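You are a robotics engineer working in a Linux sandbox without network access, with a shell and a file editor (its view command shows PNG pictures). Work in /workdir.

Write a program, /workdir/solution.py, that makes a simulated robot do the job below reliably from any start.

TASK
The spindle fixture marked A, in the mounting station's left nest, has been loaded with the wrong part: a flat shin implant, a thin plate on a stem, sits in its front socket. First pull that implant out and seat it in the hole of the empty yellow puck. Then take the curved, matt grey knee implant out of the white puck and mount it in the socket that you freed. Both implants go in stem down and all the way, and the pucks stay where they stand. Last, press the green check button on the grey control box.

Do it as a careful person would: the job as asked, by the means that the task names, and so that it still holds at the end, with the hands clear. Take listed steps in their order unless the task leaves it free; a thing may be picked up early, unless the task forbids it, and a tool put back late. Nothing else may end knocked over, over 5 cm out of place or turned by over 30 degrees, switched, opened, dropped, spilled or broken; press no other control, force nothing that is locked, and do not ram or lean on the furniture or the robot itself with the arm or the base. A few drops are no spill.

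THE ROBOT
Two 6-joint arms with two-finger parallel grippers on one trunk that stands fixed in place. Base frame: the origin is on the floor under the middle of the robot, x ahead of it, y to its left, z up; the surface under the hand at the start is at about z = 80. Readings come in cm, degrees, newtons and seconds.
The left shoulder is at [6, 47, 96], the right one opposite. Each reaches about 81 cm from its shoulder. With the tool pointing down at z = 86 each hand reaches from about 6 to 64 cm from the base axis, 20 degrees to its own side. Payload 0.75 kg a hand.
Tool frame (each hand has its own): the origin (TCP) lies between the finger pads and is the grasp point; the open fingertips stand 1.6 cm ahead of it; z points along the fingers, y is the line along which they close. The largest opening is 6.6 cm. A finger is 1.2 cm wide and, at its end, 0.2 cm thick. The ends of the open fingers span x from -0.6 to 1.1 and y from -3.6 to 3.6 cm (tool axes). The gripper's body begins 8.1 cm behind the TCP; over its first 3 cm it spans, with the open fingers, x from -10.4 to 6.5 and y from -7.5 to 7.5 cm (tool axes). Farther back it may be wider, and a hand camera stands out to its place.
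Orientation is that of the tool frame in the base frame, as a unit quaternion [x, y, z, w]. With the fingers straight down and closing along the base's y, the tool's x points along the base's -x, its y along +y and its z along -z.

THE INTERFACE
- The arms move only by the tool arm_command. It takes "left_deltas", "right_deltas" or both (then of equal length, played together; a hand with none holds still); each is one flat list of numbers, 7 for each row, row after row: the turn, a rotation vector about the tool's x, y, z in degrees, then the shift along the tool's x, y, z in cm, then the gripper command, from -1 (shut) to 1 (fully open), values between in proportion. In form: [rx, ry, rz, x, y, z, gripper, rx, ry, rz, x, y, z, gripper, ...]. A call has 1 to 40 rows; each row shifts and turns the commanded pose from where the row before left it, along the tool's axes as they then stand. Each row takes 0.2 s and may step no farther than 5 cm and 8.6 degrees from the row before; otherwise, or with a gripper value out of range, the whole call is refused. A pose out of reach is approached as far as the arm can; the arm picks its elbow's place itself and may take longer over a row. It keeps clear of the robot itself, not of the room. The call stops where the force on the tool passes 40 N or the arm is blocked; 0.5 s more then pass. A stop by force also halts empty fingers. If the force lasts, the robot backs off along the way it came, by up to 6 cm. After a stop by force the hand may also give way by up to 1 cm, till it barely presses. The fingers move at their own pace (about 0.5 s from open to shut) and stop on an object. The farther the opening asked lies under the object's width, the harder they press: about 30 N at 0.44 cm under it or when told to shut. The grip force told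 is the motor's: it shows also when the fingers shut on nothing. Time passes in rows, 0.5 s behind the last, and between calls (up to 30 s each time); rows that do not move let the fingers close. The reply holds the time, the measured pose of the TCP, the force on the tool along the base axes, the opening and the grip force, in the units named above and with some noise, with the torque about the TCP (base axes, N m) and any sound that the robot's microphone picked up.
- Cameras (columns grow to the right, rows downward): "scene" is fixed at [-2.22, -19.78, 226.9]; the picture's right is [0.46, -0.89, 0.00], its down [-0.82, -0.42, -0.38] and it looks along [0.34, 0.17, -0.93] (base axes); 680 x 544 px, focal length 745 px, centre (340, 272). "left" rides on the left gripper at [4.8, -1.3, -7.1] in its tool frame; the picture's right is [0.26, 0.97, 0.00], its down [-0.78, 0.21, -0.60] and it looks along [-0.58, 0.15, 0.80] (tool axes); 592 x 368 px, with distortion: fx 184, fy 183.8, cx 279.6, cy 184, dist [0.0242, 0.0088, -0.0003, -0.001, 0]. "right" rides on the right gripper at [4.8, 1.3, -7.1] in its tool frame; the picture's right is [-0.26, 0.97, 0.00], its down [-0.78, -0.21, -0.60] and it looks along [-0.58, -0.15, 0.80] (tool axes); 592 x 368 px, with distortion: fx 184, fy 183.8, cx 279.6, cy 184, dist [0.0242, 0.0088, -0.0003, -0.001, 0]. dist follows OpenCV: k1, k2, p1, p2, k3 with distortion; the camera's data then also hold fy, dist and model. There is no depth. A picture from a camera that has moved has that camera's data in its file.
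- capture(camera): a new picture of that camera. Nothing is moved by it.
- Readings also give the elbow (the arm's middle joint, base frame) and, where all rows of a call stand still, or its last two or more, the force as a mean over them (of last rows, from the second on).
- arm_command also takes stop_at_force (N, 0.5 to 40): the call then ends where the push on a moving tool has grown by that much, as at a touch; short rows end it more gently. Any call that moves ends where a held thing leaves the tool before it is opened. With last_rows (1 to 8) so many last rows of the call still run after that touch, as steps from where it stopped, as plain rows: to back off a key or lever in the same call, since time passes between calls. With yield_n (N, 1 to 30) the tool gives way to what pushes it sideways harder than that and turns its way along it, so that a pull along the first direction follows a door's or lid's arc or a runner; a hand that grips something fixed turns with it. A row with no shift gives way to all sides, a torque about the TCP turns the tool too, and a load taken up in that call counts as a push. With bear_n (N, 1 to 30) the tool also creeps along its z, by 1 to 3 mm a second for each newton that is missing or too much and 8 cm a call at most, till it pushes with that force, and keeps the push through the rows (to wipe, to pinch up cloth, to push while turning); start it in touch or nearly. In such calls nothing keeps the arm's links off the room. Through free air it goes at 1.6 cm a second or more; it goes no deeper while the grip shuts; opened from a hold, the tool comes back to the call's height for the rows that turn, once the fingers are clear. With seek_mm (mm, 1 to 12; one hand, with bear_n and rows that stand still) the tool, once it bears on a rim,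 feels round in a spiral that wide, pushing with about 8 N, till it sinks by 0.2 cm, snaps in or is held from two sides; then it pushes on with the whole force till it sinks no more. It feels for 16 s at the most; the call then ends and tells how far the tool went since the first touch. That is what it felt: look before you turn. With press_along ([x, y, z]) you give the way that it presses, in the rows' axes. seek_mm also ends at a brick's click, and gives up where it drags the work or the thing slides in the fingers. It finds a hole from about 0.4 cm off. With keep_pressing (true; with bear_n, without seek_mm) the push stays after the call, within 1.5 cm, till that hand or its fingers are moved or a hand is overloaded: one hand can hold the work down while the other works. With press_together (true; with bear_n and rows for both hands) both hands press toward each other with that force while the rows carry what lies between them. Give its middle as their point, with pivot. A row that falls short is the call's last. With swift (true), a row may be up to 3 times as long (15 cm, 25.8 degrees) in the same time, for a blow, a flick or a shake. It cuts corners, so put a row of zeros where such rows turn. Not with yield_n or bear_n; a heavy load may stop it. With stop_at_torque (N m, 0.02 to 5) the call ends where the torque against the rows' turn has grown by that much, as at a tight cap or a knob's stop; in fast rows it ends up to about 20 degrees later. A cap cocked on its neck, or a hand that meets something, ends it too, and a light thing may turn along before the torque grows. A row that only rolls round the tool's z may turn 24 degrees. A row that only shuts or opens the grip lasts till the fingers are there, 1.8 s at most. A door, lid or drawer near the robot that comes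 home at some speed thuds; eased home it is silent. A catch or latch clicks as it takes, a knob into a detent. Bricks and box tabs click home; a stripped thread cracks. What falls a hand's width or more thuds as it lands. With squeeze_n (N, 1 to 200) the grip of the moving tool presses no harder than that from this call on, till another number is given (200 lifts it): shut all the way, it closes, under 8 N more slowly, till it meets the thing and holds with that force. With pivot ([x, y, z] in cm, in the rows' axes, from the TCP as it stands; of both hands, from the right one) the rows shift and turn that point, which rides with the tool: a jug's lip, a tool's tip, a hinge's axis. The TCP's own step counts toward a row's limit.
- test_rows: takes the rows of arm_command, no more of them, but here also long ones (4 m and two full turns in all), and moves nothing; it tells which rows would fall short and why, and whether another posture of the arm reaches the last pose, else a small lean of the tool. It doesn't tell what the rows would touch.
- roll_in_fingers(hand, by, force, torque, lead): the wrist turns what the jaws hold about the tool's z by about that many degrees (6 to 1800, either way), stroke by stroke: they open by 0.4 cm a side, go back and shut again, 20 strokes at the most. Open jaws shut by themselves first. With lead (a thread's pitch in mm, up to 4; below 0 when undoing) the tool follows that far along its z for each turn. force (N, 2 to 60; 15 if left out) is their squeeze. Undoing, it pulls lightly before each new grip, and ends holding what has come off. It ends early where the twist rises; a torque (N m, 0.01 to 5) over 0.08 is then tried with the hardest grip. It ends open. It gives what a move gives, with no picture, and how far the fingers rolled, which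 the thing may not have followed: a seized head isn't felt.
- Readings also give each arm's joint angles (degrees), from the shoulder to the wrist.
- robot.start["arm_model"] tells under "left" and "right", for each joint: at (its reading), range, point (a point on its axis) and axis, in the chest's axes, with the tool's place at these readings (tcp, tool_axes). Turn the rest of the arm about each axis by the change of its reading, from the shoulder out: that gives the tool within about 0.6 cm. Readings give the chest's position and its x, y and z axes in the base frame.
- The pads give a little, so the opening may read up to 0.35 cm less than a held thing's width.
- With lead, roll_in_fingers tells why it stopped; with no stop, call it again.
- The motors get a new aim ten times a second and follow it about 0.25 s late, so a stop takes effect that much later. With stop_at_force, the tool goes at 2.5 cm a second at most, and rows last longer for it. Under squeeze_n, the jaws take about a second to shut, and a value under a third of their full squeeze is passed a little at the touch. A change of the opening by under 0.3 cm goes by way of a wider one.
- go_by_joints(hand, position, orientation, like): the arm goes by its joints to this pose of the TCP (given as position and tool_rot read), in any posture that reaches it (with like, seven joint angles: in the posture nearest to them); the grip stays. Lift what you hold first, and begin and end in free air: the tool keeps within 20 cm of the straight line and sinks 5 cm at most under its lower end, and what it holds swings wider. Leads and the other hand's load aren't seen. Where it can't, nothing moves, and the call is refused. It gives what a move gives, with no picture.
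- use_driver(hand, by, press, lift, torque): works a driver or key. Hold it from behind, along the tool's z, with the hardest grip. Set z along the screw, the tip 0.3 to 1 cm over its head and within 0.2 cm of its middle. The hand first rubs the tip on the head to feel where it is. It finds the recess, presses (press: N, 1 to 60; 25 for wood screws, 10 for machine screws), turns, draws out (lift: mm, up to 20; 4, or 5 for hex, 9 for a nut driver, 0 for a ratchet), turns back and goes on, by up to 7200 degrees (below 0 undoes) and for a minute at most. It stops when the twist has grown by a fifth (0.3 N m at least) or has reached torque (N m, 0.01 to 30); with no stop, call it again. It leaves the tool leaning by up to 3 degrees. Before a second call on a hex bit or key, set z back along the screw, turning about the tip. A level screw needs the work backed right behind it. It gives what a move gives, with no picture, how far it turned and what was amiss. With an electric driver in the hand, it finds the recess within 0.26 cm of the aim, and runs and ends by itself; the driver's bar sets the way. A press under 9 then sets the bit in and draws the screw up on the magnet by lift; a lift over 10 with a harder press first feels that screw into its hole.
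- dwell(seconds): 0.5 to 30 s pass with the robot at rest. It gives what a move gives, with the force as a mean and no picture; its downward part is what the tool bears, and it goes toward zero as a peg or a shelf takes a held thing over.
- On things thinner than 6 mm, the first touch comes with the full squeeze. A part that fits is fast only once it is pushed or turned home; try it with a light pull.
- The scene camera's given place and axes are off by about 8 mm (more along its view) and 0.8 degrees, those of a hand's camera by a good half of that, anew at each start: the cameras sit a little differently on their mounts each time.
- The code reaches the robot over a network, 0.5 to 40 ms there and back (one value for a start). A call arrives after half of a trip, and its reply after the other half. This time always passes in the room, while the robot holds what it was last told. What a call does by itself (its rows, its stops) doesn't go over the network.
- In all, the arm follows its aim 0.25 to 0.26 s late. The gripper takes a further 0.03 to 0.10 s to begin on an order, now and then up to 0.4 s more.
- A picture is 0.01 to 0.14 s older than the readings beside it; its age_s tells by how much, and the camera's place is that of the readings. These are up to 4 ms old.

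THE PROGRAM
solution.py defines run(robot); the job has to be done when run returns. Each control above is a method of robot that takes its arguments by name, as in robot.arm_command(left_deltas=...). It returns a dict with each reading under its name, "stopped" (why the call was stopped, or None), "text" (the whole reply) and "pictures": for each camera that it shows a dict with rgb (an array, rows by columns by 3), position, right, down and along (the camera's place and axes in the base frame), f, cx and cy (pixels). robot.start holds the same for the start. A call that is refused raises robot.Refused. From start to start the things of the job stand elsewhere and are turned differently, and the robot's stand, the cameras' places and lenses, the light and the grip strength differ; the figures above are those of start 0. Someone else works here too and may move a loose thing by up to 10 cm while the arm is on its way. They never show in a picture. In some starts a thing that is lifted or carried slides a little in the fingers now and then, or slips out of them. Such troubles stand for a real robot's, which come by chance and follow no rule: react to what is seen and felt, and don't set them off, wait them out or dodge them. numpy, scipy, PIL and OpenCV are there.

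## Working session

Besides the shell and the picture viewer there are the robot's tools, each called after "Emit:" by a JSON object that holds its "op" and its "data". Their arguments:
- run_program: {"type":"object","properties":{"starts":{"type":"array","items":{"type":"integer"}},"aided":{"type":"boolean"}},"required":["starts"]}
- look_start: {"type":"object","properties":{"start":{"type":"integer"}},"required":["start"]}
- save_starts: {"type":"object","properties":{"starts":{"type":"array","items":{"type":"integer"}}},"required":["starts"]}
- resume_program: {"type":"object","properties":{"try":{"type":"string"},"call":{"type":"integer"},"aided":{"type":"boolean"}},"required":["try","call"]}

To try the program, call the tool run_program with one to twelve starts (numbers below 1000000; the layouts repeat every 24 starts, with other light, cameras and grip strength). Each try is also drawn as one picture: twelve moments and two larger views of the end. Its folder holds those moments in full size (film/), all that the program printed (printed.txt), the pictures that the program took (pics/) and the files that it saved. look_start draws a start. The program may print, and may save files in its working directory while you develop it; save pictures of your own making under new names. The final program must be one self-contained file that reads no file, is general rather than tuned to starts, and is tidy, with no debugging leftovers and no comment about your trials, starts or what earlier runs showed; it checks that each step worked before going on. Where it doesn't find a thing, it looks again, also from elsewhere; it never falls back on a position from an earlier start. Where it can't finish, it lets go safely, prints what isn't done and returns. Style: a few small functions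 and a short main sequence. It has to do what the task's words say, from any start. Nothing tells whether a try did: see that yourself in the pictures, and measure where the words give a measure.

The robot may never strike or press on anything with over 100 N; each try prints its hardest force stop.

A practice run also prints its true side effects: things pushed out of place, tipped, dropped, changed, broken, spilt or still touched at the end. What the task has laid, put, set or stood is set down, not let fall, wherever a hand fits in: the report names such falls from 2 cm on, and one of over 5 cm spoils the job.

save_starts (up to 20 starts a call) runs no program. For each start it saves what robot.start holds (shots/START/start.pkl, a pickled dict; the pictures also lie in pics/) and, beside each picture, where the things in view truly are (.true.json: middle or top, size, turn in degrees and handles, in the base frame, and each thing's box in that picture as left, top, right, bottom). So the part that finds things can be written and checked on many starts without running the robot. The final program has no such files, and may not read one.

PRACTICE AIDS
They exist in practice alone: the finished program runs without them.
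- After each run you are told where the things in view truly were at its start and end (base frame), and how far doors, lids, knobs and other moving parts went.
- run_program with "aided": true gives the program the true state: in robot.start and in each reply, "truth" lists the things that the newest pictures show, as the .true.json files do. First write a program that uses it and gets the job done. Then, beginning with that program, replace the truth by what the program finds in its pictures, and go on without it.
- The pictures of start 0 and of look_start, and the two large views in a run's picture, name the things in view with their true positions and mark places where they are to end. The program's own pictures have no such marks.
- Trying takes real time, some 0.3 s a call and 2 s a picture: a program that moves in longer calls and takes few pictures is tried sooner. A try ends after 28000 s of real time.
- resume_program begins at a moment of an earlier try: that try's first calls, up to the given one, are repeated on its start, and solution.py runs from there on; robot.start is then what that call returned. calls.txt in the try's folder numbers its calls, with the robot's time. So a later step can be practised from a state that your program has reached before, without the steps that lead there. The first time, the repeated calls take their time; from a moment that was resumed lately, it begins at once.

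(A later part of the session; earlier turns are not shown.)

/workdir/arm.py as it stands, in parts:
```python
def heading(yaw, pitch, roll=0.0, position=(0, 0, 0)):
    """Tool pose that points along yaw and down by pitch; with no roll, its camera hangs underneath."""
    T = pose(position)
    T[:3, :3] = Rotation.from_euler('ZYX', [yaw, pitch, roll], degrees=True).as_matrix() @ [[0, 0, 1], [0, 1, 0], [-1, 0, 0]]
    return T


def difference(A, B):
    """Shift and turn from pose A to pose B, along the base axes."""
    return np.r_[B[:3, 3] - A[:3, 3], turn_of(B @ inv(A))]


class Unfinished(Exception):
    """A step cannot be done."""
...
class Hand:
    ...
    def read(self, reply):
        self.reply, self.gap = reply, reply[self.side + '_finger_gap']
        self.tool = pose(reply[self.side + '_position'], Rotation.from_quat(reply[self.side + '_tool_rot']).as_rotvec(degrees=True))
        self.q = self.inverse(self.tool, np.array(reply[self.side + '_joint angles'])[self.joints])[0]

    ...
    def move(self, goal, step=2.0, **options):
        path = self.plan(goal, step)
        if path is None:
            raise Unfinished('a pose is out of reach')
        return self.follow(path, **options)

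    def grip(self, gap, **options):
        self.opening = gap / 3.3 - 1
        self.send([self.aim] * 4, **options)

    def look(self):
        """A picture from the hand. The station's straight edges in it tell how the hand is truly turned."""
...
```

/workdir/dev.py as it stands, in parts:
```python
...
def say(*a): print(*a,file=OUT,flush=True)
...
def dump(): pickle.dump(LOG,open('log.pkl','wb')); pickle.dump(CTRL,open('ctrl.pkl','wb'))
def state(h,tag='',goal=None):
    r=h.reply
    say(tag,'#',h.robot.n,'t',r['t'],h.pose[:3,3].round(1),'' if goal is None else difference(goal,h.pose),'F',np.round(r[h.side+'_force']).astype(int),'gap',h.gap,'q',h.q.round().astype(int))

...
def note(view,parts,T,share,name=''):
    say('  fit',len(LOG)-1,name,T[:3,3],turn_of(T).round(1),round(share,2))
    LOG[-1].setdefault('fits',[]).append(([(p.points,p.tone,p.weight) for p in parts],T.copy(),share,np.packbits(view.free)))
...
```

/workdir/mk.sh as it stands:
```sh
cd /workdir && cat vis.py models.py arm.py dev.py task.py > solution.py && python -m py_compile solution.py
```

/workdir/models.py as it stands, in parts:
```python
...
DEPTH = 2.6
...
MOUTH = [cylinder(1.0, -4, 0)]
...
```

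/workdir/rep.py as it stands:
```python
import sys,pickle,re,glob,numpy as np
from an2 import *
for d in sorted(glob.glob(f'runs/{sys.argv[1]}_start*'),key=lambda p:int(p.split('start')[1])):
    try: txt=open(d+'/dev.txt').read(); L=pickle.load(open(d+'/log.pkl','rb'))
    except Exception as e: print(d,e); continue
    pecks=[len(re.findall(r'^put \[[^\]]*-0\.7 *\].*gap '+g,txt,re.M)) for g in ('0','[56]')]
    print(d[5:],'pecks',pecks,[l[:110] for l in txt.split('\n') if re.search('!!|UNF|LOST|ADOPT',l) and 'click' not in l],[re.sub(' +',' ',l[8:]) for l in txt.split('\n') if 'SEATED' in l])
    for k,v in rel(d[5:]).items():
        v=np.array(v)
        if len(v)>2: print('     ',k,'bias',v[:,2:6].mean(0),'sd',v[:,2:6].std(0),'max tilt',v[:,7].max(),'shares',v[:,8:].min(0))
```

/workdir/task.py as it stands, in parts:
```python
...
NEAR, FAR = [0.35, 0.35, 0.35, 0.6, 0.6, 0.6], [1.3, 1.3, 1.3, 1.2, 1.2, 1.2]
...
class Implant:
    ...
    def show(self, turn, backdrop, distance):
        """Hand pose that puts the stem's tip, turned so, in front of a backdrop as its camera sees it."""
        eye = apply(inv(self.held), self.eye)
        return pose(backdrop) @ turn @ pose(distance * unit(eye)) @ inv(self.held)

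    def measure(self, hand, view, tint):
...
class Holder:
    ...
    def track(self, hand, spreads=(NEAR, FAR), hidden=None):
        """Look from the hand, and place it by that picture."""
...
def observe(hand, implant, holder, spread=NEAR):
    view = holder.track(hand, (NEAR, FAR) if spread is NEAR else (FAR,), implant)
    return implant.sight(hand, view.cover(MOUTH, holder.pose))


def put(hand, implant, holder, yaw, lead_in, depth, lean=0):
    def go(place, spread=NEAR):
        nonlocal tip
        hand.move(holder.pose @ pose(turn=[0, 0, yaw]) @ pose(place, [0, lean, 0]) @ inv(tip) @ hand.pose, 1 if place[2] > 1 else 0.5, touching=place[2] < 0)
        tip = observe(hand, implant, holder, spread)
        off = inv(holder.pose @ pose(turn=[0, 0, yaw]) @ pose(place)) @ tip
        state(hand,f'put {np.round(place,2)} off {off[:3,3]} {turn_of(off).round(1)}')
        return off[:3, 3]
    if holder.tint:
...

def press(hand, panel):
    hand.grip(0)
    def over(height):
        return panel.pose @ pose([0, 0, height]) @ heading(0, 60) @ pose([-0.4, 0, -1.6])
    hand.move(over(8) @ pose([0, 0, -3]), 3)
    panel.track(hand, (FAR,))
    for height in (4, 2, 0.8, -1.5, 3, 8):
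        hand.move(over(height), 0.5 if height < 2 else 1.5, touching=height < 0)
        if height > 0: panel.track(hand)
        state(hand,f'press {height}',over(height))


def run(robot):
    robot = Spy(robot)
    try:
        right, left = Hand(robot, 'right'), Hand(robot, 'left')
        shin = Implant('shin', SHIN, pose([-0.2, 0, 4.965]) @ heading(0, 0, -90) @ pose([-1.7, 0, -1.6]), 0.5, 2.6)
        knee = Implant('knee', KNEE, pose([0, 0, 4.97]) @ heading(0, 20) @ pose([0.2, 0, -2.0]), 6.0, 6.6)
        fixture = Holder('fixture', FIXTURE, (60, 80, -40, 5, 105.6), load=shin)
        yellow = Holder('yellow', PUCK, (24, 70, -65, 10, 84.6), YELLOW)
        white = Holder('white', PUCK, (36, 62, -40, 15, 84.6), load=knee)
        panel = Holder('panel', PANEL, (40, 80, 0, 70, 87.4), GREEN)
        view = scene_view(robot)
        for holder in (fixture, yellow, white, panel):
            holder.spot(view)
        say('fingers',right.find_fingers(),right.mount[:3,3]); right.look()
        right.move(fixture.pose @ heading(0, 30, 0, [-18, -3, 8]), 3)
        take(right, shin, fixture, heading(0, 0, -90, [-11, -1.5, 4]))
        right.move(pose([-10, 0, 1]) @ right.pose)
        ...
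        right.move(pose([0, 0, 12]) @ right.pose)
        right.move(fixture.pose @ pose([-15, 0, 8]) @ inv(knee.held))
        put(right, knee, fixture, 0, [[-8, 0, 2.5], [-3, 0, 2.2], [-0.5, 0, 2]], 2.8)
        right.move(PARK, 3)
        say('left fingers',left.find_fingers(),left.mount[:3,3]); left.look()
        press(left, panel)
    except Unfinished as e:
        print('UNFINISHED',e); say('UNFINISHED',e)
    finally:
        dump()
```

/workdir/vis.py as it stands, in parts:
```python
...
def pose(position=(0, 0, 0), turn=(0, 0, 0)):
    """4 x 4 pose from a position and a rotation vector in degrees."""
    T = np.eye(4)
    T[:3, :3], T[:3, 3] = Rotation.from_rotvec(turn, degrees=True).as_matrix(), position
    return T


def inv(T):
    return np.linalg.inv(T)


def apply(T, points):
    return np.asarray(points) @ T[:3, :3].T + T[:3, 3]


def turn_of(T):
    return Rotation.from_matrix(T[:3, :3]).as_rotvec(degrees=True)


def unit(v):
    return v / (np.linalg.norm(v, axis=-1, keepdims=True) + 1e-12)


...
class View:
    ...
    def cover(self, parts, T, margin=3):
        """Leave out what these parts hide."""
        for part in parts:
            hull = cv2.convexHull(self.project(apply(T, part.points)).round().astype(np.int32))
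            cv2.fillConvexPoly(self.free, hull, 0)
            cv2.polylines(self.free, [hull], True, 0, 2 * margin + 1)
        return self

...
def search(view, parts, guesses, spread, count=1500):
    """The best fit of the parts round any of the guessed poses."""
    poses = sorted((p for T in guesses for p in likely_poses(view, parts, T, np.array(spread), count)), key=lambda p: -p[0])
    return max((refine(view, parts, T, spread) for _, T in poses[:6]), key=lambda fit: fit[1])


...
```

```bash
cd /workdir && python - <<'E'
s=open('task.py').read()
a=s.index("def put("); b=s.index("def press(")
s=s[:a]+'''def gauge(hand, implant, holder, yaw):
    if holder.tint:
        for spread in (FAR, NEAR):
            hand.move(implant.show(pose(turn=[0, 0, yaw]) @ pose(turn=[0, 32, 0]), apply(holder.pose, [0, 0, -2.6]), 11))
            view = holder.track(hand, (FAR,), implant)
    else:
        hand.move(implant.show(pose(turn=[0, -12, 0]), apply(holder.pose, [1.5, 0, 15.5]), 9))
        view = hand.look()
    if hand.gap < implant.width / 2:
        raise Unfinished(f'the {implant.name} slipped out of the fingers')
    implant.held = inv(hand.pose) @ implant.measure(hand, view, holder.tint)


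def put(hand, implant, holder, yaw, lead_in, depth, lean=0):
    def go(place, spread=NEAR):
        nonlocal tip
        hand.move(holder.pose @ pose(turn=[0, 0, yaw]) @ pose(place, [0, lean, 0]) @ inv(tip) @ hand.pose, 1 if place[2] > 1 else 0.5, touching=place[2] < 0)
        tip = observe(hand, implant, holder, spread)
        off = inv(holder.pose @ pose(turn=[0, 0, yaw]) @ pose(place)) @ tip
        state(hand,f'put {np.round(place,2)} off {off[:3,3]} {turn_of(off).round(1)}')
        return off[:3, 3]
    def peck(x):
        go([x, 0, 1.3])
        for _ in range(3):
            if np.linalg.norm(go([x, 0, 0.5])[:2]) < 0.13:
                break
        return go([x, 0, -0.7])[2] < 0.4
    for round_ in range(4):
        gauge(hand, implant, holder, yaw)
        tip = hand.pose @ implant.held
        go(lead_in[0], FAR)
        for place in lead_in[1:]:
            go(place)
        if any(peck(x) for x in (0, -0.1, 0.1)):
            break
        go([0, 0, 2]); go(lead_in[0])
    else:
        raise Unfinished(f'the {implant.name} does not go into the {holder.name}')
    go([0, 0, -depth])
    hand.grip(min(implant.gap + 1.4, 6.6))
    hand.move(pose(-6 * unit(hand.pose[:3, 2] * [1, 1, 0])) @ hand.pose, 1)
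    for k in range(1,2):
        if k: hand.move(holder.pose @ heading(yaw, 35, -60 * (implant.gap < 5)) @ pose([0, 0, -12]), 2)
        implant.held = inv(hand.pose) @ holder.pose @ pose([0, 0, -DEPTH], [0, 0, yaw])
        view = holder.track(hand, (FAR,), implant)
        T, share = search(view.cover(MOUTH, holder.pose), implant.parts, [holder.pose @ pose([0, 0, 0.6-DEPTH], [0, 0, yaw])], [0.04, 0.04, 0.6, 0.5, 0.5, 6])
        note(view,implant.parts,T,share,implant.name); say('SEATED?',difference(holder.pose,T))
    holder.load = implant


'''+s[b:]
s=s.replace("(36, 62, -40, 15, 84.6), load=knee","(36, 62, -40, 15, 84.6), load=knee")
s=s.replace("    finally:\n        dump()","        try:\n            right.look(); robot.dwell(seconds=1); right.look(); robot.capture(camera='scene')\n        except Exception as e: say(e)\n    finally:\n        dump()")
open('task.py','w').write(s)
E
sh mk.sh; python -c "import solution"
```

```text
(no output)
```

Emit:
{"op": "run_program", "data": {"starts": [12,13,14,15,16,17,18,19], "aided": true}}

```text
start 12: the program ran to its end; ended at 257 s after 200 calls; force stops 0; side effects: casting is still touched; picture: runs/021_start12/film.png
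truly, at the start (base frame, cm): flat shin implant middle [69.3, -24.0, 105.6], turned -90.0 degrees; yellow puck socket top [42.0, -43.6, 82.0], turned 172.0 degrees; matt knee implant middle [44.0, -16.0, 85.9], turned -90.0 degrees; fixture A socket 1 top [69.5, -24.0, 103.0], turned -90.0 degrees; check button middle [61.7, 30.0, 86.8], slid to -0.0 (shut 0.0, open 0.5); emergency stop button middle [62.7, 47.8, 88.7], slid to 0.0 (shut 0.0, open 0.9); nest selector switch middle [62.0, 41.5, 87.1], turned to -40.0 degrees (shut -40.0, open 40.0); turn button middle [61.7, 35.5, 86.8], slid to -0.0 (shut 0.0, open 0.5)
truly, at the end (base frame, cm): flat shin implant middle [42.0, -43.5, 84.6], turned -128.0 degrees; yellow puck socket top [42.1, -43.6, 82.0], turned 172.0 degrees; matt knee implant middle [62.0, -24.1, 111.6], turned -94.0 degrees; fixture A socket 1 top [69.5, -24.0, 103.0], turned -90.0 degrees; check button middle [61.7, 30.0, 86.8], slid to -0.0 (shut 0.0, open 0.5); spindle fixture middle [75.0, -24.0, 119.0], turned -90.0 degrees; left turning nest middle [75.0, -24.0, 95.9], turned to -0.0 degrees (shut 0.0, open 360.0); catch tray middle [60.5, -25.0, 80.7], turned -90.0 degrees; carrier puck middle [44.0, -16.0, 82.3], turned -90.0 degrees; right turning nest middle [75.0, -56.0, 95.9], turned to 0.0 degrees (shut 0.0, open 360.0); spindle fixture middle [86.5, 6.0, 101.0], turned -70.0 degrees; carrier puck middle [42.1, -43.6, 82.3], turned 172.0 degrees; hold-down plate middle [75.2, -24.0, 152.3], slid to -0.0 (shut 0.0, open 8.0); emergency stop button middle [62.7, 47.8, 88.7], slid to 0.0 (shut 0.0, open 0.9); nest selector switch middle [62.0, 41.5, 87.1], turned to -40.0 degrees (shut -40.0, open 40.0); turn button middle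 [61.7, 35.5, 86.8], slid to -0.0 (shut 0.0, open 0.5)
truly, parts that move: check button slides from 0 (shut) to 5 (open) mm: -0 at the start, -0 to -0 on the way, -0 at the end; emergency stop button slides from 0 (shut) to 9 (open) mm: 0 at the start, 0 to 0 on the way, 0 at the end; nest selector switch turns from -40 (shut) to 40 (open) degrees: -40 at the start, -40 to -40 on the way, -40 at the end; turn button slides from 0 (shut) to 5 (open) mm: -0 at the start, -0 to -0 on the way, -0 at the end; left turning nest turns from 0 (shut) to 360 (open) degrees: -0 at the start, -0 to -0 on the way, -0 at the end; right turning nest turns from 0 (shut) to 360 (open) degrees: 0 at the start, 0 to 0 on the way, 0 at the end; middle table drawer slides from 0 (shut) to 380 (open) mm: 0 at the start, 0 to 0 on the way, 0 at the end; hold-down plate slides from 0 (shut) to 80 (open) mm: -0 at the start, -0 to -0 on the way, -0 at the end
UNFINISHED the knee does not go into the fixture

start 13: the program ran to its end; ended at 237 s after 192 calls; force stops 0; side effects: casting is still touched; picture: runs/021_start13/film.png
truly, at the start (base frame, cm): flat shin implant middle [69.4, -19.0, 105.6], turned -90.0 degrees; yellow puck socket top [48.8, -37.8, 82.0], turned 19.0 degrees; matt knee implant middle [44.0, -11.0, 85.9], turned -90.0 degrees; check button middle [61.7, 35.0, 86.8], slid to -0.0 (shut 0.0, open 0.5); carrier puck middle [48.8, -37.8, 82.3], turned 19.0 degrees; emergency stop button middle [62.7, 52.8, 88.7], slid to 0.0 (shut 0.0, open 0.9); nest selector switch middle [62.0, 46.5, 87.1], turned to -40.0 degrees (shut -40.0, open 40.0); turn button middle [61.7, 40.5, 86.8], slid to -0.0 (shut 0.0, open 0.5)
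truly, at the end (base frame, cm): flat shin implant middle [48.8, -37.7, 84.6], turned -108.0 degrees; matt knee implant middle [67.9, -18.8, 106.1], turned -90.0 degrees; fixture A socket 1 top [69.5, -19.0, 103.0], turned -90.0 degrees; check button middle [61.7, 35.0, 86.8], slid to -0.0 (shut 0.0, open 0.5); left turning nest middle [75.0, -19.0, 95.9], turned to 0.0 degrees (shut 0.0, open 360.0); spindle fixture middle [75.0, -19.0, 119.0], turned -90.0 degrees; catch tray middle [60.5, -20.0, 80.7], turned -90.0 degrees; right turning nest middle [75.0, -51.0, 95.9], turned to 0.0 degrees (shut 0.0, open 360.0); spindle fixture middle [86.5, 11.0, 101.0], turned -70.0 degrees; carrier puck middle [44.1, -11.0, 82.3], turned -90.0 degrees; carrier puck middle [48.9, -37.8, 82.3], turned 19.0 degrees; socket tray middle [66.5, 14.0, 81.7], turned -90.0 degrees; emergency stop button middle [62.7, 52.8, 88.7], slid to 0.0 (shut 0.0, open 0.9); nest selector switch middle [62.0, 46.5, 87.1], turned to -40.0 degrees (shut -40.0, open 40.0); turn button middle [61.7, 40.5, 86.8], slid to -0.0 (shut 0.0, open 0.5); catch tray middle [60.5, -52.0, 80.7], turned -90.0 degrees
truly, parts that move: check button slides from 0 (shut) to 5 (open) mm: -0 at the start, -0 to -0 on the way, -0 at the end; emergency stop button slides from 0 (shut) to 9 (open) mm: 0 at the start, 0 to 0 on the way, 0 at the end; nest selector switch turns from -40 (shut) to 40 (open) degrees: -40 at the start, -40 to -40 on the way, -40 at the end; turn button slides from 0 (shut) to 5 (open) mm: -0 at the start, -0 to -0 on the way, -0 at the end; left turning nest turns from 0 (shut) to 360 (open) degrees: -0 at the start, -0 to -0 on the way, 0 at the end; right turning nest turns from 0 (shut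) to 360 (open) degrees: 0 at the start, 0 to 0 on the way, 0 at the end; middle table drawer slides from 0 (shut) to 380 (open) mm: 0 at the start, 0 to 0 on the way, 0 at the end; hold-down plate slides from 0 (shut) to 80 (open) mm: -0 at the start, -0 to -0 on the way, -0 at the end
UNFINISHED the fixture is not to be seen

start 14: the program ran to its end; ended at 219 s after 175 calls; force stops 0; side effects: catch tray left was pushed out of place; picture: runs/021_start14/film.png
truly, at the start (base frame, cm): flat shin implant middle [74.4, -24.0, 105.6], turned -90.0 degrees; yellow puck socket top [41.9, -40.0, 82.0], turned -118.0 degrees; matt knee implant middle [49.0, -16.0, 85.9], turned -90.0 degrees; fixture A socket 1 top [74.5, -24.0, 103.0], turned -90.0 degrees; check button middle [66.7, 30.0, 86.8], slid to -0.0 (shut 0.0, open 0.5); carrier puck middle [41.9, -40.0, 82.3], turned -118.0 degrees
truly, at the end (base frame, cm): flat shin implant middle [41.6, -39.9, 84.6], turned -127.0 degrees; yellow puck socket top [41.8, -40.0, 82.0], turned -118.0 degrees; matt knee implant middle [56.0, -26.3, 84.2], turned 53.0 degrees; fixture A socket 1 top [79.0, -18.6, 103.0], turned -170.0 degrees; check button middle [66.7, 30.0, 86.8], slid to -0.0 (shut 0.0, open 0.5); turn button middle [66.7, 35.5, 86.8], slid to -0.0 (shut 0.0, open 0.5); nest selector switch middle [67.0, 41.5, 87.1], turned to -40.0 degrees (shut -40.0, open 40.0); reset button middle [72.7, 41.5, 86.8], slid to -0.0 (shut 0.0, open 0.5); part type switch middle [78.3, 41.5, 87.1], turned to -40.0 degrees (shut -40.0, open 40.0); emergency stop button middle [67.7, 47.8, 88.7], slid to 0.0 (shut 0.0, open 0.9); socket tray middle [71.5, 9.0, 81.7], turned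 -90.0 degrees; spindle fixture middle [91.5, 6.0, 101.0], turned -70.0 degrees; left table drawer middle [52.0, 17.2, 66.5], slid to 0.0 (shut 0.0, open 38.0); carrier puck middle [41.8, -40.0, 82.3], turned -118.0 degrees
truly, parts that move: check button slides from 0 (shut) to 5 (open) mm: -0 at the start, -0 to 5 on the way, -0 at the end; left turning nest turns from 0 (shut) to 360 (open) degrees: -0 at the start, -0 to -0 on the way, -0 at the end; right turning nest turns from 0 (shut) to 360 (open) degrees: 0 at the start, 0 to 0 on the way, 0 at the end; middle table drawer slides from 0 (shut) to 380 (open) mm: 0 at the start, 0 to 0 on the way, 0 at the end; hold-down plate slides from 0 (shut) to 80 (open) mm: -0 at the start, -0 to -0 on the way, -0 at the end; main switch turns from 0 (shut) to 90 (open) degrees: 90 at the start, 90 to 90 on the way, 90 at the end; left table drawer slides from 0 (shut) to 380 (open) mm: 0 at the start, 0 to 0 on the way, 0 at the end; turn button slides from 0 (shut) to 5 (open) mm: -0 at the start, -0 to -0 on the way, -0 at the end

start 15: the program ran to its end; ended at 268 s after 207 calls; force stops 0; side effects: none; picture: runs/021_start15/film.png
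truly, at the start (base frame, cm): flat shin implant middle [69.4, -19.0, 105.6], turned -90.0 degrees; yellow puck socket top [35.7, -24.1, 82.0], turned 25.0 degrees; matt knee implant middle [44.0, -11.0, 85.9], turned -90.0 degrees; fixture A socket 1 top [69.5, -19.0, 103.0], turned -90.0 degrees; check button middle [61.7, 35.0, 86.8], slid to -0.0 (shut 0.0, open 0.5); carrier puck middle [35.7, -24.1, 82.3], turned 25.0 degrees; emergency stop button middle [62.7, 52.8, 88.7], slid to 0.0 (shut 0.0, open 0.9); nest selector switch middle [62.0, 46.5, 87.1], turned to -40.0 degrees (shut -40.0, open 40.0); turn button middle [61.7, 40.5, 86.8], slid to -0.0 (shut 0.0, open 0.5)
truly, at the end (base frame, cm): flat shin implant middle [35.6, -24.0, 84.6], turned -118.0 degrees; matt knee implant middle [75.3, -13.3, 106.9], turned 179.0 degrees; fixture A socket 1 top [75.3, -13.5, 103.0], turned 177.0 degrees; check button middle [61.7, 35.0, 86.8], slid to -0.0 (shut 0.0, open 0.5); turn button middle [61.7, 40.5, 86.8], slid to -0.0 (shut 0.0, open 0.5); nest selector switch middle [62.0, 46.5, 87.1], turned to -40.0 degrees (shut -40.0, open 40.0); reset button middle [67.7, 46.5, 86.8], slid to -0.0 (shut 0.0, open 0.5); part type switch middle [73.3, 46.5, 87.1], turned to -40.0 degrees (shut -40.0, open 40.0); emergency stop button middle [62.7, 52.8, 88.7], slid to 0.0 (shut 0.0, open 0.9); socket tray middle [66.5, 14.0, 81.7], turned -90.0 degrees; spindle fixture middle [86.5, 11.0, 101.0], turned -70.0 degrees; left table drawer middle [47.0, 22.2, 66.5], slid to 0.0 (shut 0.0, open 38.0)
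truly, parts that move: check button slides from 0 (shut) to 5 (open) mm: -0 at the start, -0 to 5 on the way, -0 at the end; emergency stop button slides from 0 (shut) to 9 (open) mm: 0 at the start, 0 to 0 on the way, 0 at the end; nest selector switch turns from -40 (shut) to 40 (open) degrees: -40 at the start, -40 to -40 on the way, -40 at the end; turn button slides from 0 (shut) to 5 (open) mm: -0 at the start, -0 to -0 on the way, -0 at the end; left turning nest turns from 0 (shut) to 360 (open) degrees: -0 at the start, -0 to -0 on the way, -0 at the end; right turning nest turns from 0 (shut) to 360 (open) degrees: 0 at the start, 0 to 0 on the way, 0 at the end; hold-down plate slides from 0 (shut) to 80 (open) mm: -0 at the start, -0 to -0 on the way, -0 at the end; middle table drawer slides from 0 (shut) to 380 (open) mm: 0 at the start, 0 to 0 on the way, 0 at the end

start 16: the program ran to its end; ended at 150 s after 109 calls; force stops 0; side effects: none; picture: runs/021_start16/film.png
truly, at the start (base frame, cm): flat shin implant middle [69.4, -19.0, 105.6], turned -90.0 degrees; yellow puck socket top [43.1, -23.4, 82.0], turned -32.0 degrees; matt knee implant middle [44.0, -11.0, 85.9], turned -90.0 degrees; check button middle [61.7, 35.0, 86.8], slid to -0.0 (shut 0.0, open 0.5); emergency stop button middle [62.7, 52.8, 88.7], slid to 0.0 (shut 0.0, open 0.9); nest selector switch middle [62.0, 46.5, 87.1], turned to -40.0 degrees (shut -40.0, open 40.0); turn button middle [61.7, 40.5, 86.8], slid to -0.0 (shut 0.0, open 0.5); carrier puck middle [43.1, -23.4, 82.3], turned -32.0 degrees
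truly, at the end (base frame, cm): flat shin implant middle [43.0, -23.3, 84.6], turned -109.0 degrees; matt knee implant middle [74.9, -13.4, 106.9], turned -178.0 degrees; fixture A socket 1 top [74.9, -13.5, 103.0], turned -179.0 degrees; check button middle [61.7, 35.0, 86.8], slid to -0.0 (shut 0.0, open 0.5); turn button middle [61.7, 40.5, 86.8], slid to -0.0 (shut 0.0, open 0.5); nest selector switch middle [62.0, 46.5, 87.1], turned to -40.0 degrees (shut -40.0, open 40.0); reset button middle [67.7, 46.5, 86.8], slid to -0.0 (shut 0.0, open 0.5); part type switch middle [73.3, 46.5, 87.1], turned to -40.0 degrees (shut -40.0, open 40.0); emergency stop button middle [62.7, 52.8, 88.7], slid to 0.0 (shut 0.0, open 0.9); socket tray middle [66.5, 14.0, 81.7], turned -90.0 degrees; spindle fixture middle [86.5, 11.0, 101.0], turned -70.0 degrees; left table drawer middle [47.0, 22.2, 66.5], slid to 0.0 (shut 0.0, open 38.0)
truly, parts that move: check button slides from 0 (shut) to 5 (open) mm: -0 at the start, -0 to 5 on the way, -0 at the end; emergency stop button slides from 0 (shut) to 9 (open) mm: 0 at the start, 0 to 0 on the way, 0 at the end; nest selector switch turns from -40 (shut) to 40 (open) degrees: -40 at the start, -40 to -40 on the way, -40 at the end; turn button slides from 0 (shut) to 5 (open) mm: -0 at the start, -0 to -0 on the way, -0 at the end; left turning nest turns from 0 (shut) to 360 (open) degrees: -0 at the start, -0 to -0 on the way, -0 at the end; right turning nest turns from 0 (shut) to 360 (open) degrees: 0 at the start, 0 to 0 on the way, 0 at the end; middle table drawer slides from 0 (shut) to 380 (open) mm: 0 at the start, 0 to 0 on the way, 0 at the end; hold-down plate slides from 0 (shut) to 80 (open) mm: -0 at the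 start, -0 to -0 on the way, -0 at the end

start 17: the program ran to its end; ended at 355 s after 289 calls; force stops 0; side effects: none; picture: runs/021_start17/film.png
truly, at the start (base frame, cm): flat shin implant middle [69.4, -19.0, 105.6], turned -90.0 degrees; yellow puck socket top [44.3, -35.7, 82.0], turned -154.0 degrees; matt knee implant middle [44.0, -11.0, 85.9], turned -90.0 degrees; fixture A socket 1 top [69.5, -19.0, 103.0], turned -90.0 degrees; check button middle [61.7, 35.0, 86.8], slid to -0.0 (shut 0.0, open 0.5); carrier puck middle [44.3, -35.7, 82.3], turned -154.0 degrees; emergency stop button middle [62.7, 52.8, 88.7], slid to 0.0 (shut 0.0, open 0.9); nest selector switch middle [62.0, 46.5, 87.1], turned to -40.0 degrees (shut -40.0, open 40.0); turn button middle [61.7, 40.5, 86.8], slid to -0.0 (shut 0.0, open 0.5)
truly, at the end (base frame, cm): flat shin implant middle [44.2, -35.5, 84.6], turned -133.0 degrees; matt knee implant middle [75.6, -13.6, 106.9], turned 173.0 degrees; fixture A socket 1 top [75.6, -13.5, 103.0], turned 173.0 degrees; check button middle [61.7, 35.0, 86.8], slid to -0.0 (shut 0.0, open 0.5); turn button middle [61.7, 40.5, 86.8], slid to -0.0 (shut 0.0, open 0.5); nest selector switch middle [62.0, 46.5, 87.1], turned to -40.0 degrees (shut -40.0, open 40.0); reset button middle [67.7, 46.5, 86.8], slid to -0.0 (shut 0.0, open 0.5); part type switch middle [73.3, 46.5, 87.1], turned to -40.0 degrees (shut -40.0, open 40.0); emergency stop button middle [62.7, 52.8, 88.7], slid to 0.0 (shut 0.0, open 0.9); socket tray middle [66.5, 14.0, 81.7], turned -90.0 degrees; spindle fixture middle [86.5, 11.0, 101.0], turned -70.0 degrees; left table drawer middle [47.0, 22.2, 66.5], slid to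 0.0 (shut 0.0, open 38.0); carrier puck middle [44.3, -35.7, 82.3], turned -154.0 degrees
truly, parts that move: check button slides from 0 (shut) to 5 (open) mm: -0 at the start, -0 to 5 on the way, -0 at the end; emergency stop button slides from 0 (shut) to 9 (open) mm: 0 at the start, 0 to 0 on the way, 0 at the end; nest selector switch turns from -40 (shut) to 40 (open) degrees: -40 at the start, -40 to -40 on the way, -40 at the end; turn button slides from 0 (shut) to 5 (open) mm: -0 at the start, -0 to -0 on the way, -0 at the end; left turning nest turns from 0 (shut) to 360 (open) degrees: -0 at the start, -0 to -0 on the way, 0 at the end; right turning nest turns from 0 (shut) to 360 (open) degrees: 0 at the start, 0 to 0 on the way, 0 at the end; hold-down plate slides from 0 (shut) to 80 (open) mm: -0 at the start, -0 to -0 on the way, -0 at the end; middle table drawer slides from 0 (shut) to 380 (open) mm: 0 at the start, 0 to 0 on the way, 0 at the end

start 18: the program ran to its end; ended at 292 s after 225 calls; force stops 4, the hardest at 40 N; side effects: none; picture: runs/021_start18/film.png
truly, at the start (base frame, cm): flat shin implant middle [69.4, -14.0, 105.6], turned -90.0 degrees; yellow puck socket top [37.0, -26.7, 82.0], turned 56.0 degrees; matt knee implant middle [44.0, -6.0, 85.9], turned -90.0 degrees; fixture A socket 1 top [69.5, -14.0, 103.0], turned -90.0 degrees; check button middle [61.7, 40.0, 86.8], slid to -0.0 (shut 0.0, open 0.5); carrier puck middle [37.0, -26.7, 82.3], turned 56.0 degrees; turn button middle [61.7, 45.5, 86.8], slid to -0.0 (shut 0.0, open 0.5); nest selector switch middle [62.0, 51.5, 87.1], turned to -40.0 degrees (shut -40.0, open 40.0); emergency stop button middle [62.7, 57.8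, 88.7], slid to 0.0 (shut 0.0, open 0.9)
truly, at the end (base frame, cm): flat shin implant middle [36.9, -26.5, 84.6], turned -132.0 degrees; matt knee implant middle [75.2, -8.6, 106.9], turned 179.0 degrees; fixture A socket 1 top [75.1, -8.5, 103.0], turned 179.0 degrees; check button middle [61.7, 40.0, 86.8], slid to -0.0 (shut 0.0, open 0.5); turn button middle [61.7, 45.5, 86.8], slid to -0.0 (shut 0.0, open 0.5); nest selector switch middle [62.0, 51.5, 87.1], turned to -40.0 degrees (shut -40.0, open 40.0); reset button middle [67.7, 51.5, 86.8], slid to -0.0 (shut 0.0, open 0.5); part type switch middle [73.3, 51.5, 87.1], turned to -40.0 degrees (shut -40.0, open 40.0); emergency stop button middle [62.7, 57.8, 88.7], slid to 0.0 (shut 0.0, open 0.9); socket tray middle [66.5, 19.0, 81.7], turned -90.0 degrees; spindle fixture middle [86.5, 16.0, 101.0], turned -70.0 degrees; left table drawer middle [47.0, 27.2, 66.5], slid to 0.0 (shut 0.0, open 38.0); carrier puck middle [37.0, -26.7, 82.3], turned 56.0 degrees
truly, parts that move: check button slides from 0 (shut) to 5 (open) mm: -0 at the start, -0 to 5 on the way, -0 at the end; turn button slides from 0 (shut) to 5 (open) mm: -0 at the start, -0 to -0 on the way, -0 at the end; nest selector switch turns from -40 (shut) to 40 (open) degrees: -40 at the start, -40 to -40 on the way, -40 at the end; emergency stop button slides from 0 (shut) to 9 (open) mm: 0 at the start, 0 to 0 on the way, 0 at the end; left turning nest turns from 0 (shut) to 360 (open) degrees: -0 at the start, -0 to -0 on the way, -0 at the end; right turning nest turns from 0 (shut) to 360 (open) degrees: 0 at the start, 0 to 0 on the way, 0 at the end; hold-down plate slides from 0 (shut) to 80 (open) mm: -0 at the start, -0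 to -0 on the way, -0 at the end; middle table drawer slides from 0 (shut) to 380 (open) mm: 0 at the start, 0 to 0 on the way, 0 at the end

start 19: the program ran to its end; ended at 263 s after 212 calls; force stops 0; side effects: casting is still touched; picture: runs/021_start19/film.png
truly, at the start (base frame, cm): flat shin implant middle [69.4, -19.0, 105.6], turned -90.0 degrees; yellow puck socket top [48.1, -34.8, 82.0], turned 145.0 degrees; matt knee implant middle [44.0, -11.0, 85.9], turned -90.0 degrees; check button middle [61.7, 35.0, 86.8], slid to -0.0 (shut 0.0, open 0.5); carrier puck middle [48.1, -34.8, 82.3], turned 145.0 degrees; emergency stop button middle [62.7, 52.8, 88.7], slid to 0.0 (shut 0.0, open 0.9); nest selector switch middle [62.0, 46.5, 87.1], turned to -40.0 degrees (shut -40.0, open 40.0); turn button middle [61.7, 40.5, 86.8], slid to -0.0 (shut 0.0, open 0.5)
truly, at the end (base frame, cm): flat shin implant middle [48.0, -34.7, 84.6], turned -122.0 degrees; yellow puck socket top [48.1, -34.8, 82.0], turned 145.0 degrees; matt knee implant middle [62.0, -19.0, 111.7], turned -91.0 degrees; fixture A socket 1 top [69.5, -19.0, 103.0], turned -90.0 degrees; check button middle [61.7, 35.0, 86.8], slid to -0.0 (shut 0.0, open 0.5); spindle fixture middle [75.0, -19.0, 119.0], turned -90.0 degrees; left turning nest middle [75.0, -19.0, 95.9], turned to 0.0 degrees (shut 0.0, open 360.0); catch tray middle [60.5, -20.0, 80.7], turned -90.0 degrees; carrier puck middle [44.0, -11.0, 82.3], turned -90.0 degrees; carrier puck middle [48.1, -34.8, 82.3], turned 145.0 degrees; right turning nest middle [75.0, -51.0, 95.9], turned to 0.0 degrees (shut 0.0, open 360.0); spindle fixture middle [86.5, 11.0, 101.0], turned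 -70.0 degrees; hold-down plate middle [75.2, -19.0, 152.3], slid to -0.0 (shut 0.0, open 8.0); emergency stop button middle [62.7, 52.8, 88.7], slid to 0.0 (shut 0.0, open 0.9); nest selector switch middle [62.0, 46.5, 87.1], turned to -40.0 degrees (shut -40.0, open 40.0); turn button middle [61.7, 40.5, 86.8], slid to -0.0 (shut 0.0, open 0.5)
truly, parts that move: check button slides from 0 (shut) to 5 (open) mm: -0 at the start, -0 to -0 on the way, -0 at the end; emergency stop button slides from 0 (shut) to 9 (open) mm: 0 at the start, 0 to 0 on the way, 0 at the end; nest selector switch turns from -40 (shut) to 40 (open) degrees: -40 at the start, -40 to -40 on the way, -40 at the end; turn button slides from 0 (shut) to 5 (open) mm: -0 at the start, -0 to -0 on the way, -0 at the end; left turning nest turns from 0 (shut) to 360 (open) degrees: -0 at the start, -0 to -0 on the way, 0 at the end; right turning nest turns from 0 (shut) to 360 (open) degrees: 0 at the start, 0 to 0 on the way, 0 at the end; hold-down plate slides from 0 (shut) to 80 (open) mm: -0 at the start, -0 to -0 on the way, -0 at the end; middle table drawer slides from 0 (shut) to 380 (open) mm: 0 at the start, 0 to 0 on the way, 0 at the end
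UNFINISHED the knee does not go into the fixture
```

```bash
cd /workdir; python rep.py 021
```

```text
021_start12 pecks [1, 12] ['UNFINISHED the knee does not go into the fixture'] ['[ -0.05 0.01 -2.6 -0.21 0.88 -31.81]']
      ('shin', 'yellow ') bias [ 0.08  0.05 -0.01  0.12] sd [0.04 0.06 0.04 0.43] max tilt 32.0 shares [0.72 0.6 ]
      ('knee', 'fixture') bias [-0.22  0.06  0.25  2.82] sd [0.29 0.09 0.12 1.77] max tilt 3.0 shares [0.69 0.53]
021_start13 pecks [7, 4] ['UNFINISHED the fixture is not to be seen'] ['[ 0.05 -0.01 -2.63 -0.19 1.01 -23. ]']
      ('shin', 'yellow ') bias [-0.24 -0.05  0.05 -6.89] sd [0.14 0.07 0.09 2.77] max tilt 32.0 shares [0.7 0.4]
      ('knee', 'fixture') bias [0.81 0.   0.78 1.1 ] sd [0.78 0.07 0.32 1.28] max tilt 23.0 shares [0.58 0.38]
021_start14 pecks [6, 2] ["   !! 155 arm_command ['heard: thud']"] ['[ 0.01 0.03 -2.64 -0.27 1.11 -39.77]', '[ 0.04 0.03 -3.42 0.74 -0.47 4.1 ]']
      ('shin', 'yellow ') bias [ 0.16  0.09 -0.05  0.86] sd [0.06 0.04 0.04 0.49] max tilt 32.0 shares [0.82 0.63]
      ('knee', 'fixture') bias [ 1.25 -0.1   0.67  1.13] sd [0.06 0.04 0.06 0.3 ] max tilt 28.0 shares [0.7  0.36]
021_start15 pecks [3, 9] [] ['[ 0.05 0.07 -2.61 -0.48 0.83 -31. ]', '[ 0.01 -0.07 -2.57 0.62 -0.94 0.44]']
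      ('shin', 'yellow ') bias [ 0.12  0.03 -0.03 -3.75] sd [0.05 0.04 0.04 0.44] max tilt 33.0 shares [0.74 0.68]
      ('knee', 'fixture') bias [ 0.07  0.01 -0.02 -0.53] sd [0.17 0.07 0.09 1.67] max tilt 7.0 shares [0.7  0.53]
021_start16 pecks [1, 1] [] ['[ 0.01 0.06 -2.62 -0.34 1.05 -17.21]', '[ 0.09 -0.03 -2.62 -0.38 0.48 -1.51]']
      ('shin', 'yellow ') bias [ 0.07  0.04 -0.02 -0.17] sd [0.09 0.03 0.05 0.27] max tilt 32.0 shares [0.68 0.62]
021_start17 pecks [12, 7] [] ['[ 0.03 0.04 -2.65 -0.05 1.13 -35.61]', '[ 0.05 0.05 -2.57 0.34 0.82 -0.34]']
      ('shin', 'yellow ') bias [ 0.16  0.06 -0.07 -0.22] sd [0.05 0.04 0.03 0.42] max tilt 32.0 shares [0.82 0.64]
      ('knee', 'fixture') bias [-0.26  0.06  0.21  0.6 ] sd [0.45 0.1  0.15 0.53] max tilt 6.0 shares [0.73 0.51]
021_start18 pecks [2, 10] ["   !! 131 arm_command ['stopped in row 5 (right hand): the force on the tool passed its limit at 40 N (the rea", "   !! 137 arm_command ['stopped in row 4 (right hand): the force on the tool passed its limit at 40 N (the rea", "   !! 147 arm_command ['stopped in row 5 (right hand): the force on the tool passed its limit at 40 N (the rea", "   !! 149 arm_command ['stopped in row 5 (right hand): the force on the tool passed its limit at 40 N (the rea"] ['[ -0.04 -0.04 -2.59 -0.6 0.98 -41.02]', '[ 0. 0.05 -3.2 0.11 0.48 -3.71]']
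      ('shin', 'yellow ') bias [-0.   -0.01  0.02 -0.58] sd [0.08 0.07 0.05 0.29] max tilt 32.0 shares [0.66 0.53]
      ('knee', 'fixture') bias [ 0.17 -0.04  0.16 -0.87] sd [0.09 0.04 0.07 0.75] max tilt 4.0 shares [0.66 0.44]
021_start19 pecks [1, 12] ['UNFINISHED the knee does not go into the fixture'] ['[ 0.08 0.02 -1.18 1.04 0.81 -19.92]']
      ('shin', 'yellow ') bias [ 0.12  0.05 -0.06 -0.14] sd [0.05 0.04 0.04 0.57] max tilt 32.0 shares [0.79 0.63]
      ('knee', 'fixture') bias [-0.52  0.1   0.21  2.38] sd [0.09 0.04 0.05 1.09] max tilt 4.0 shares [0.74 0.51]
```

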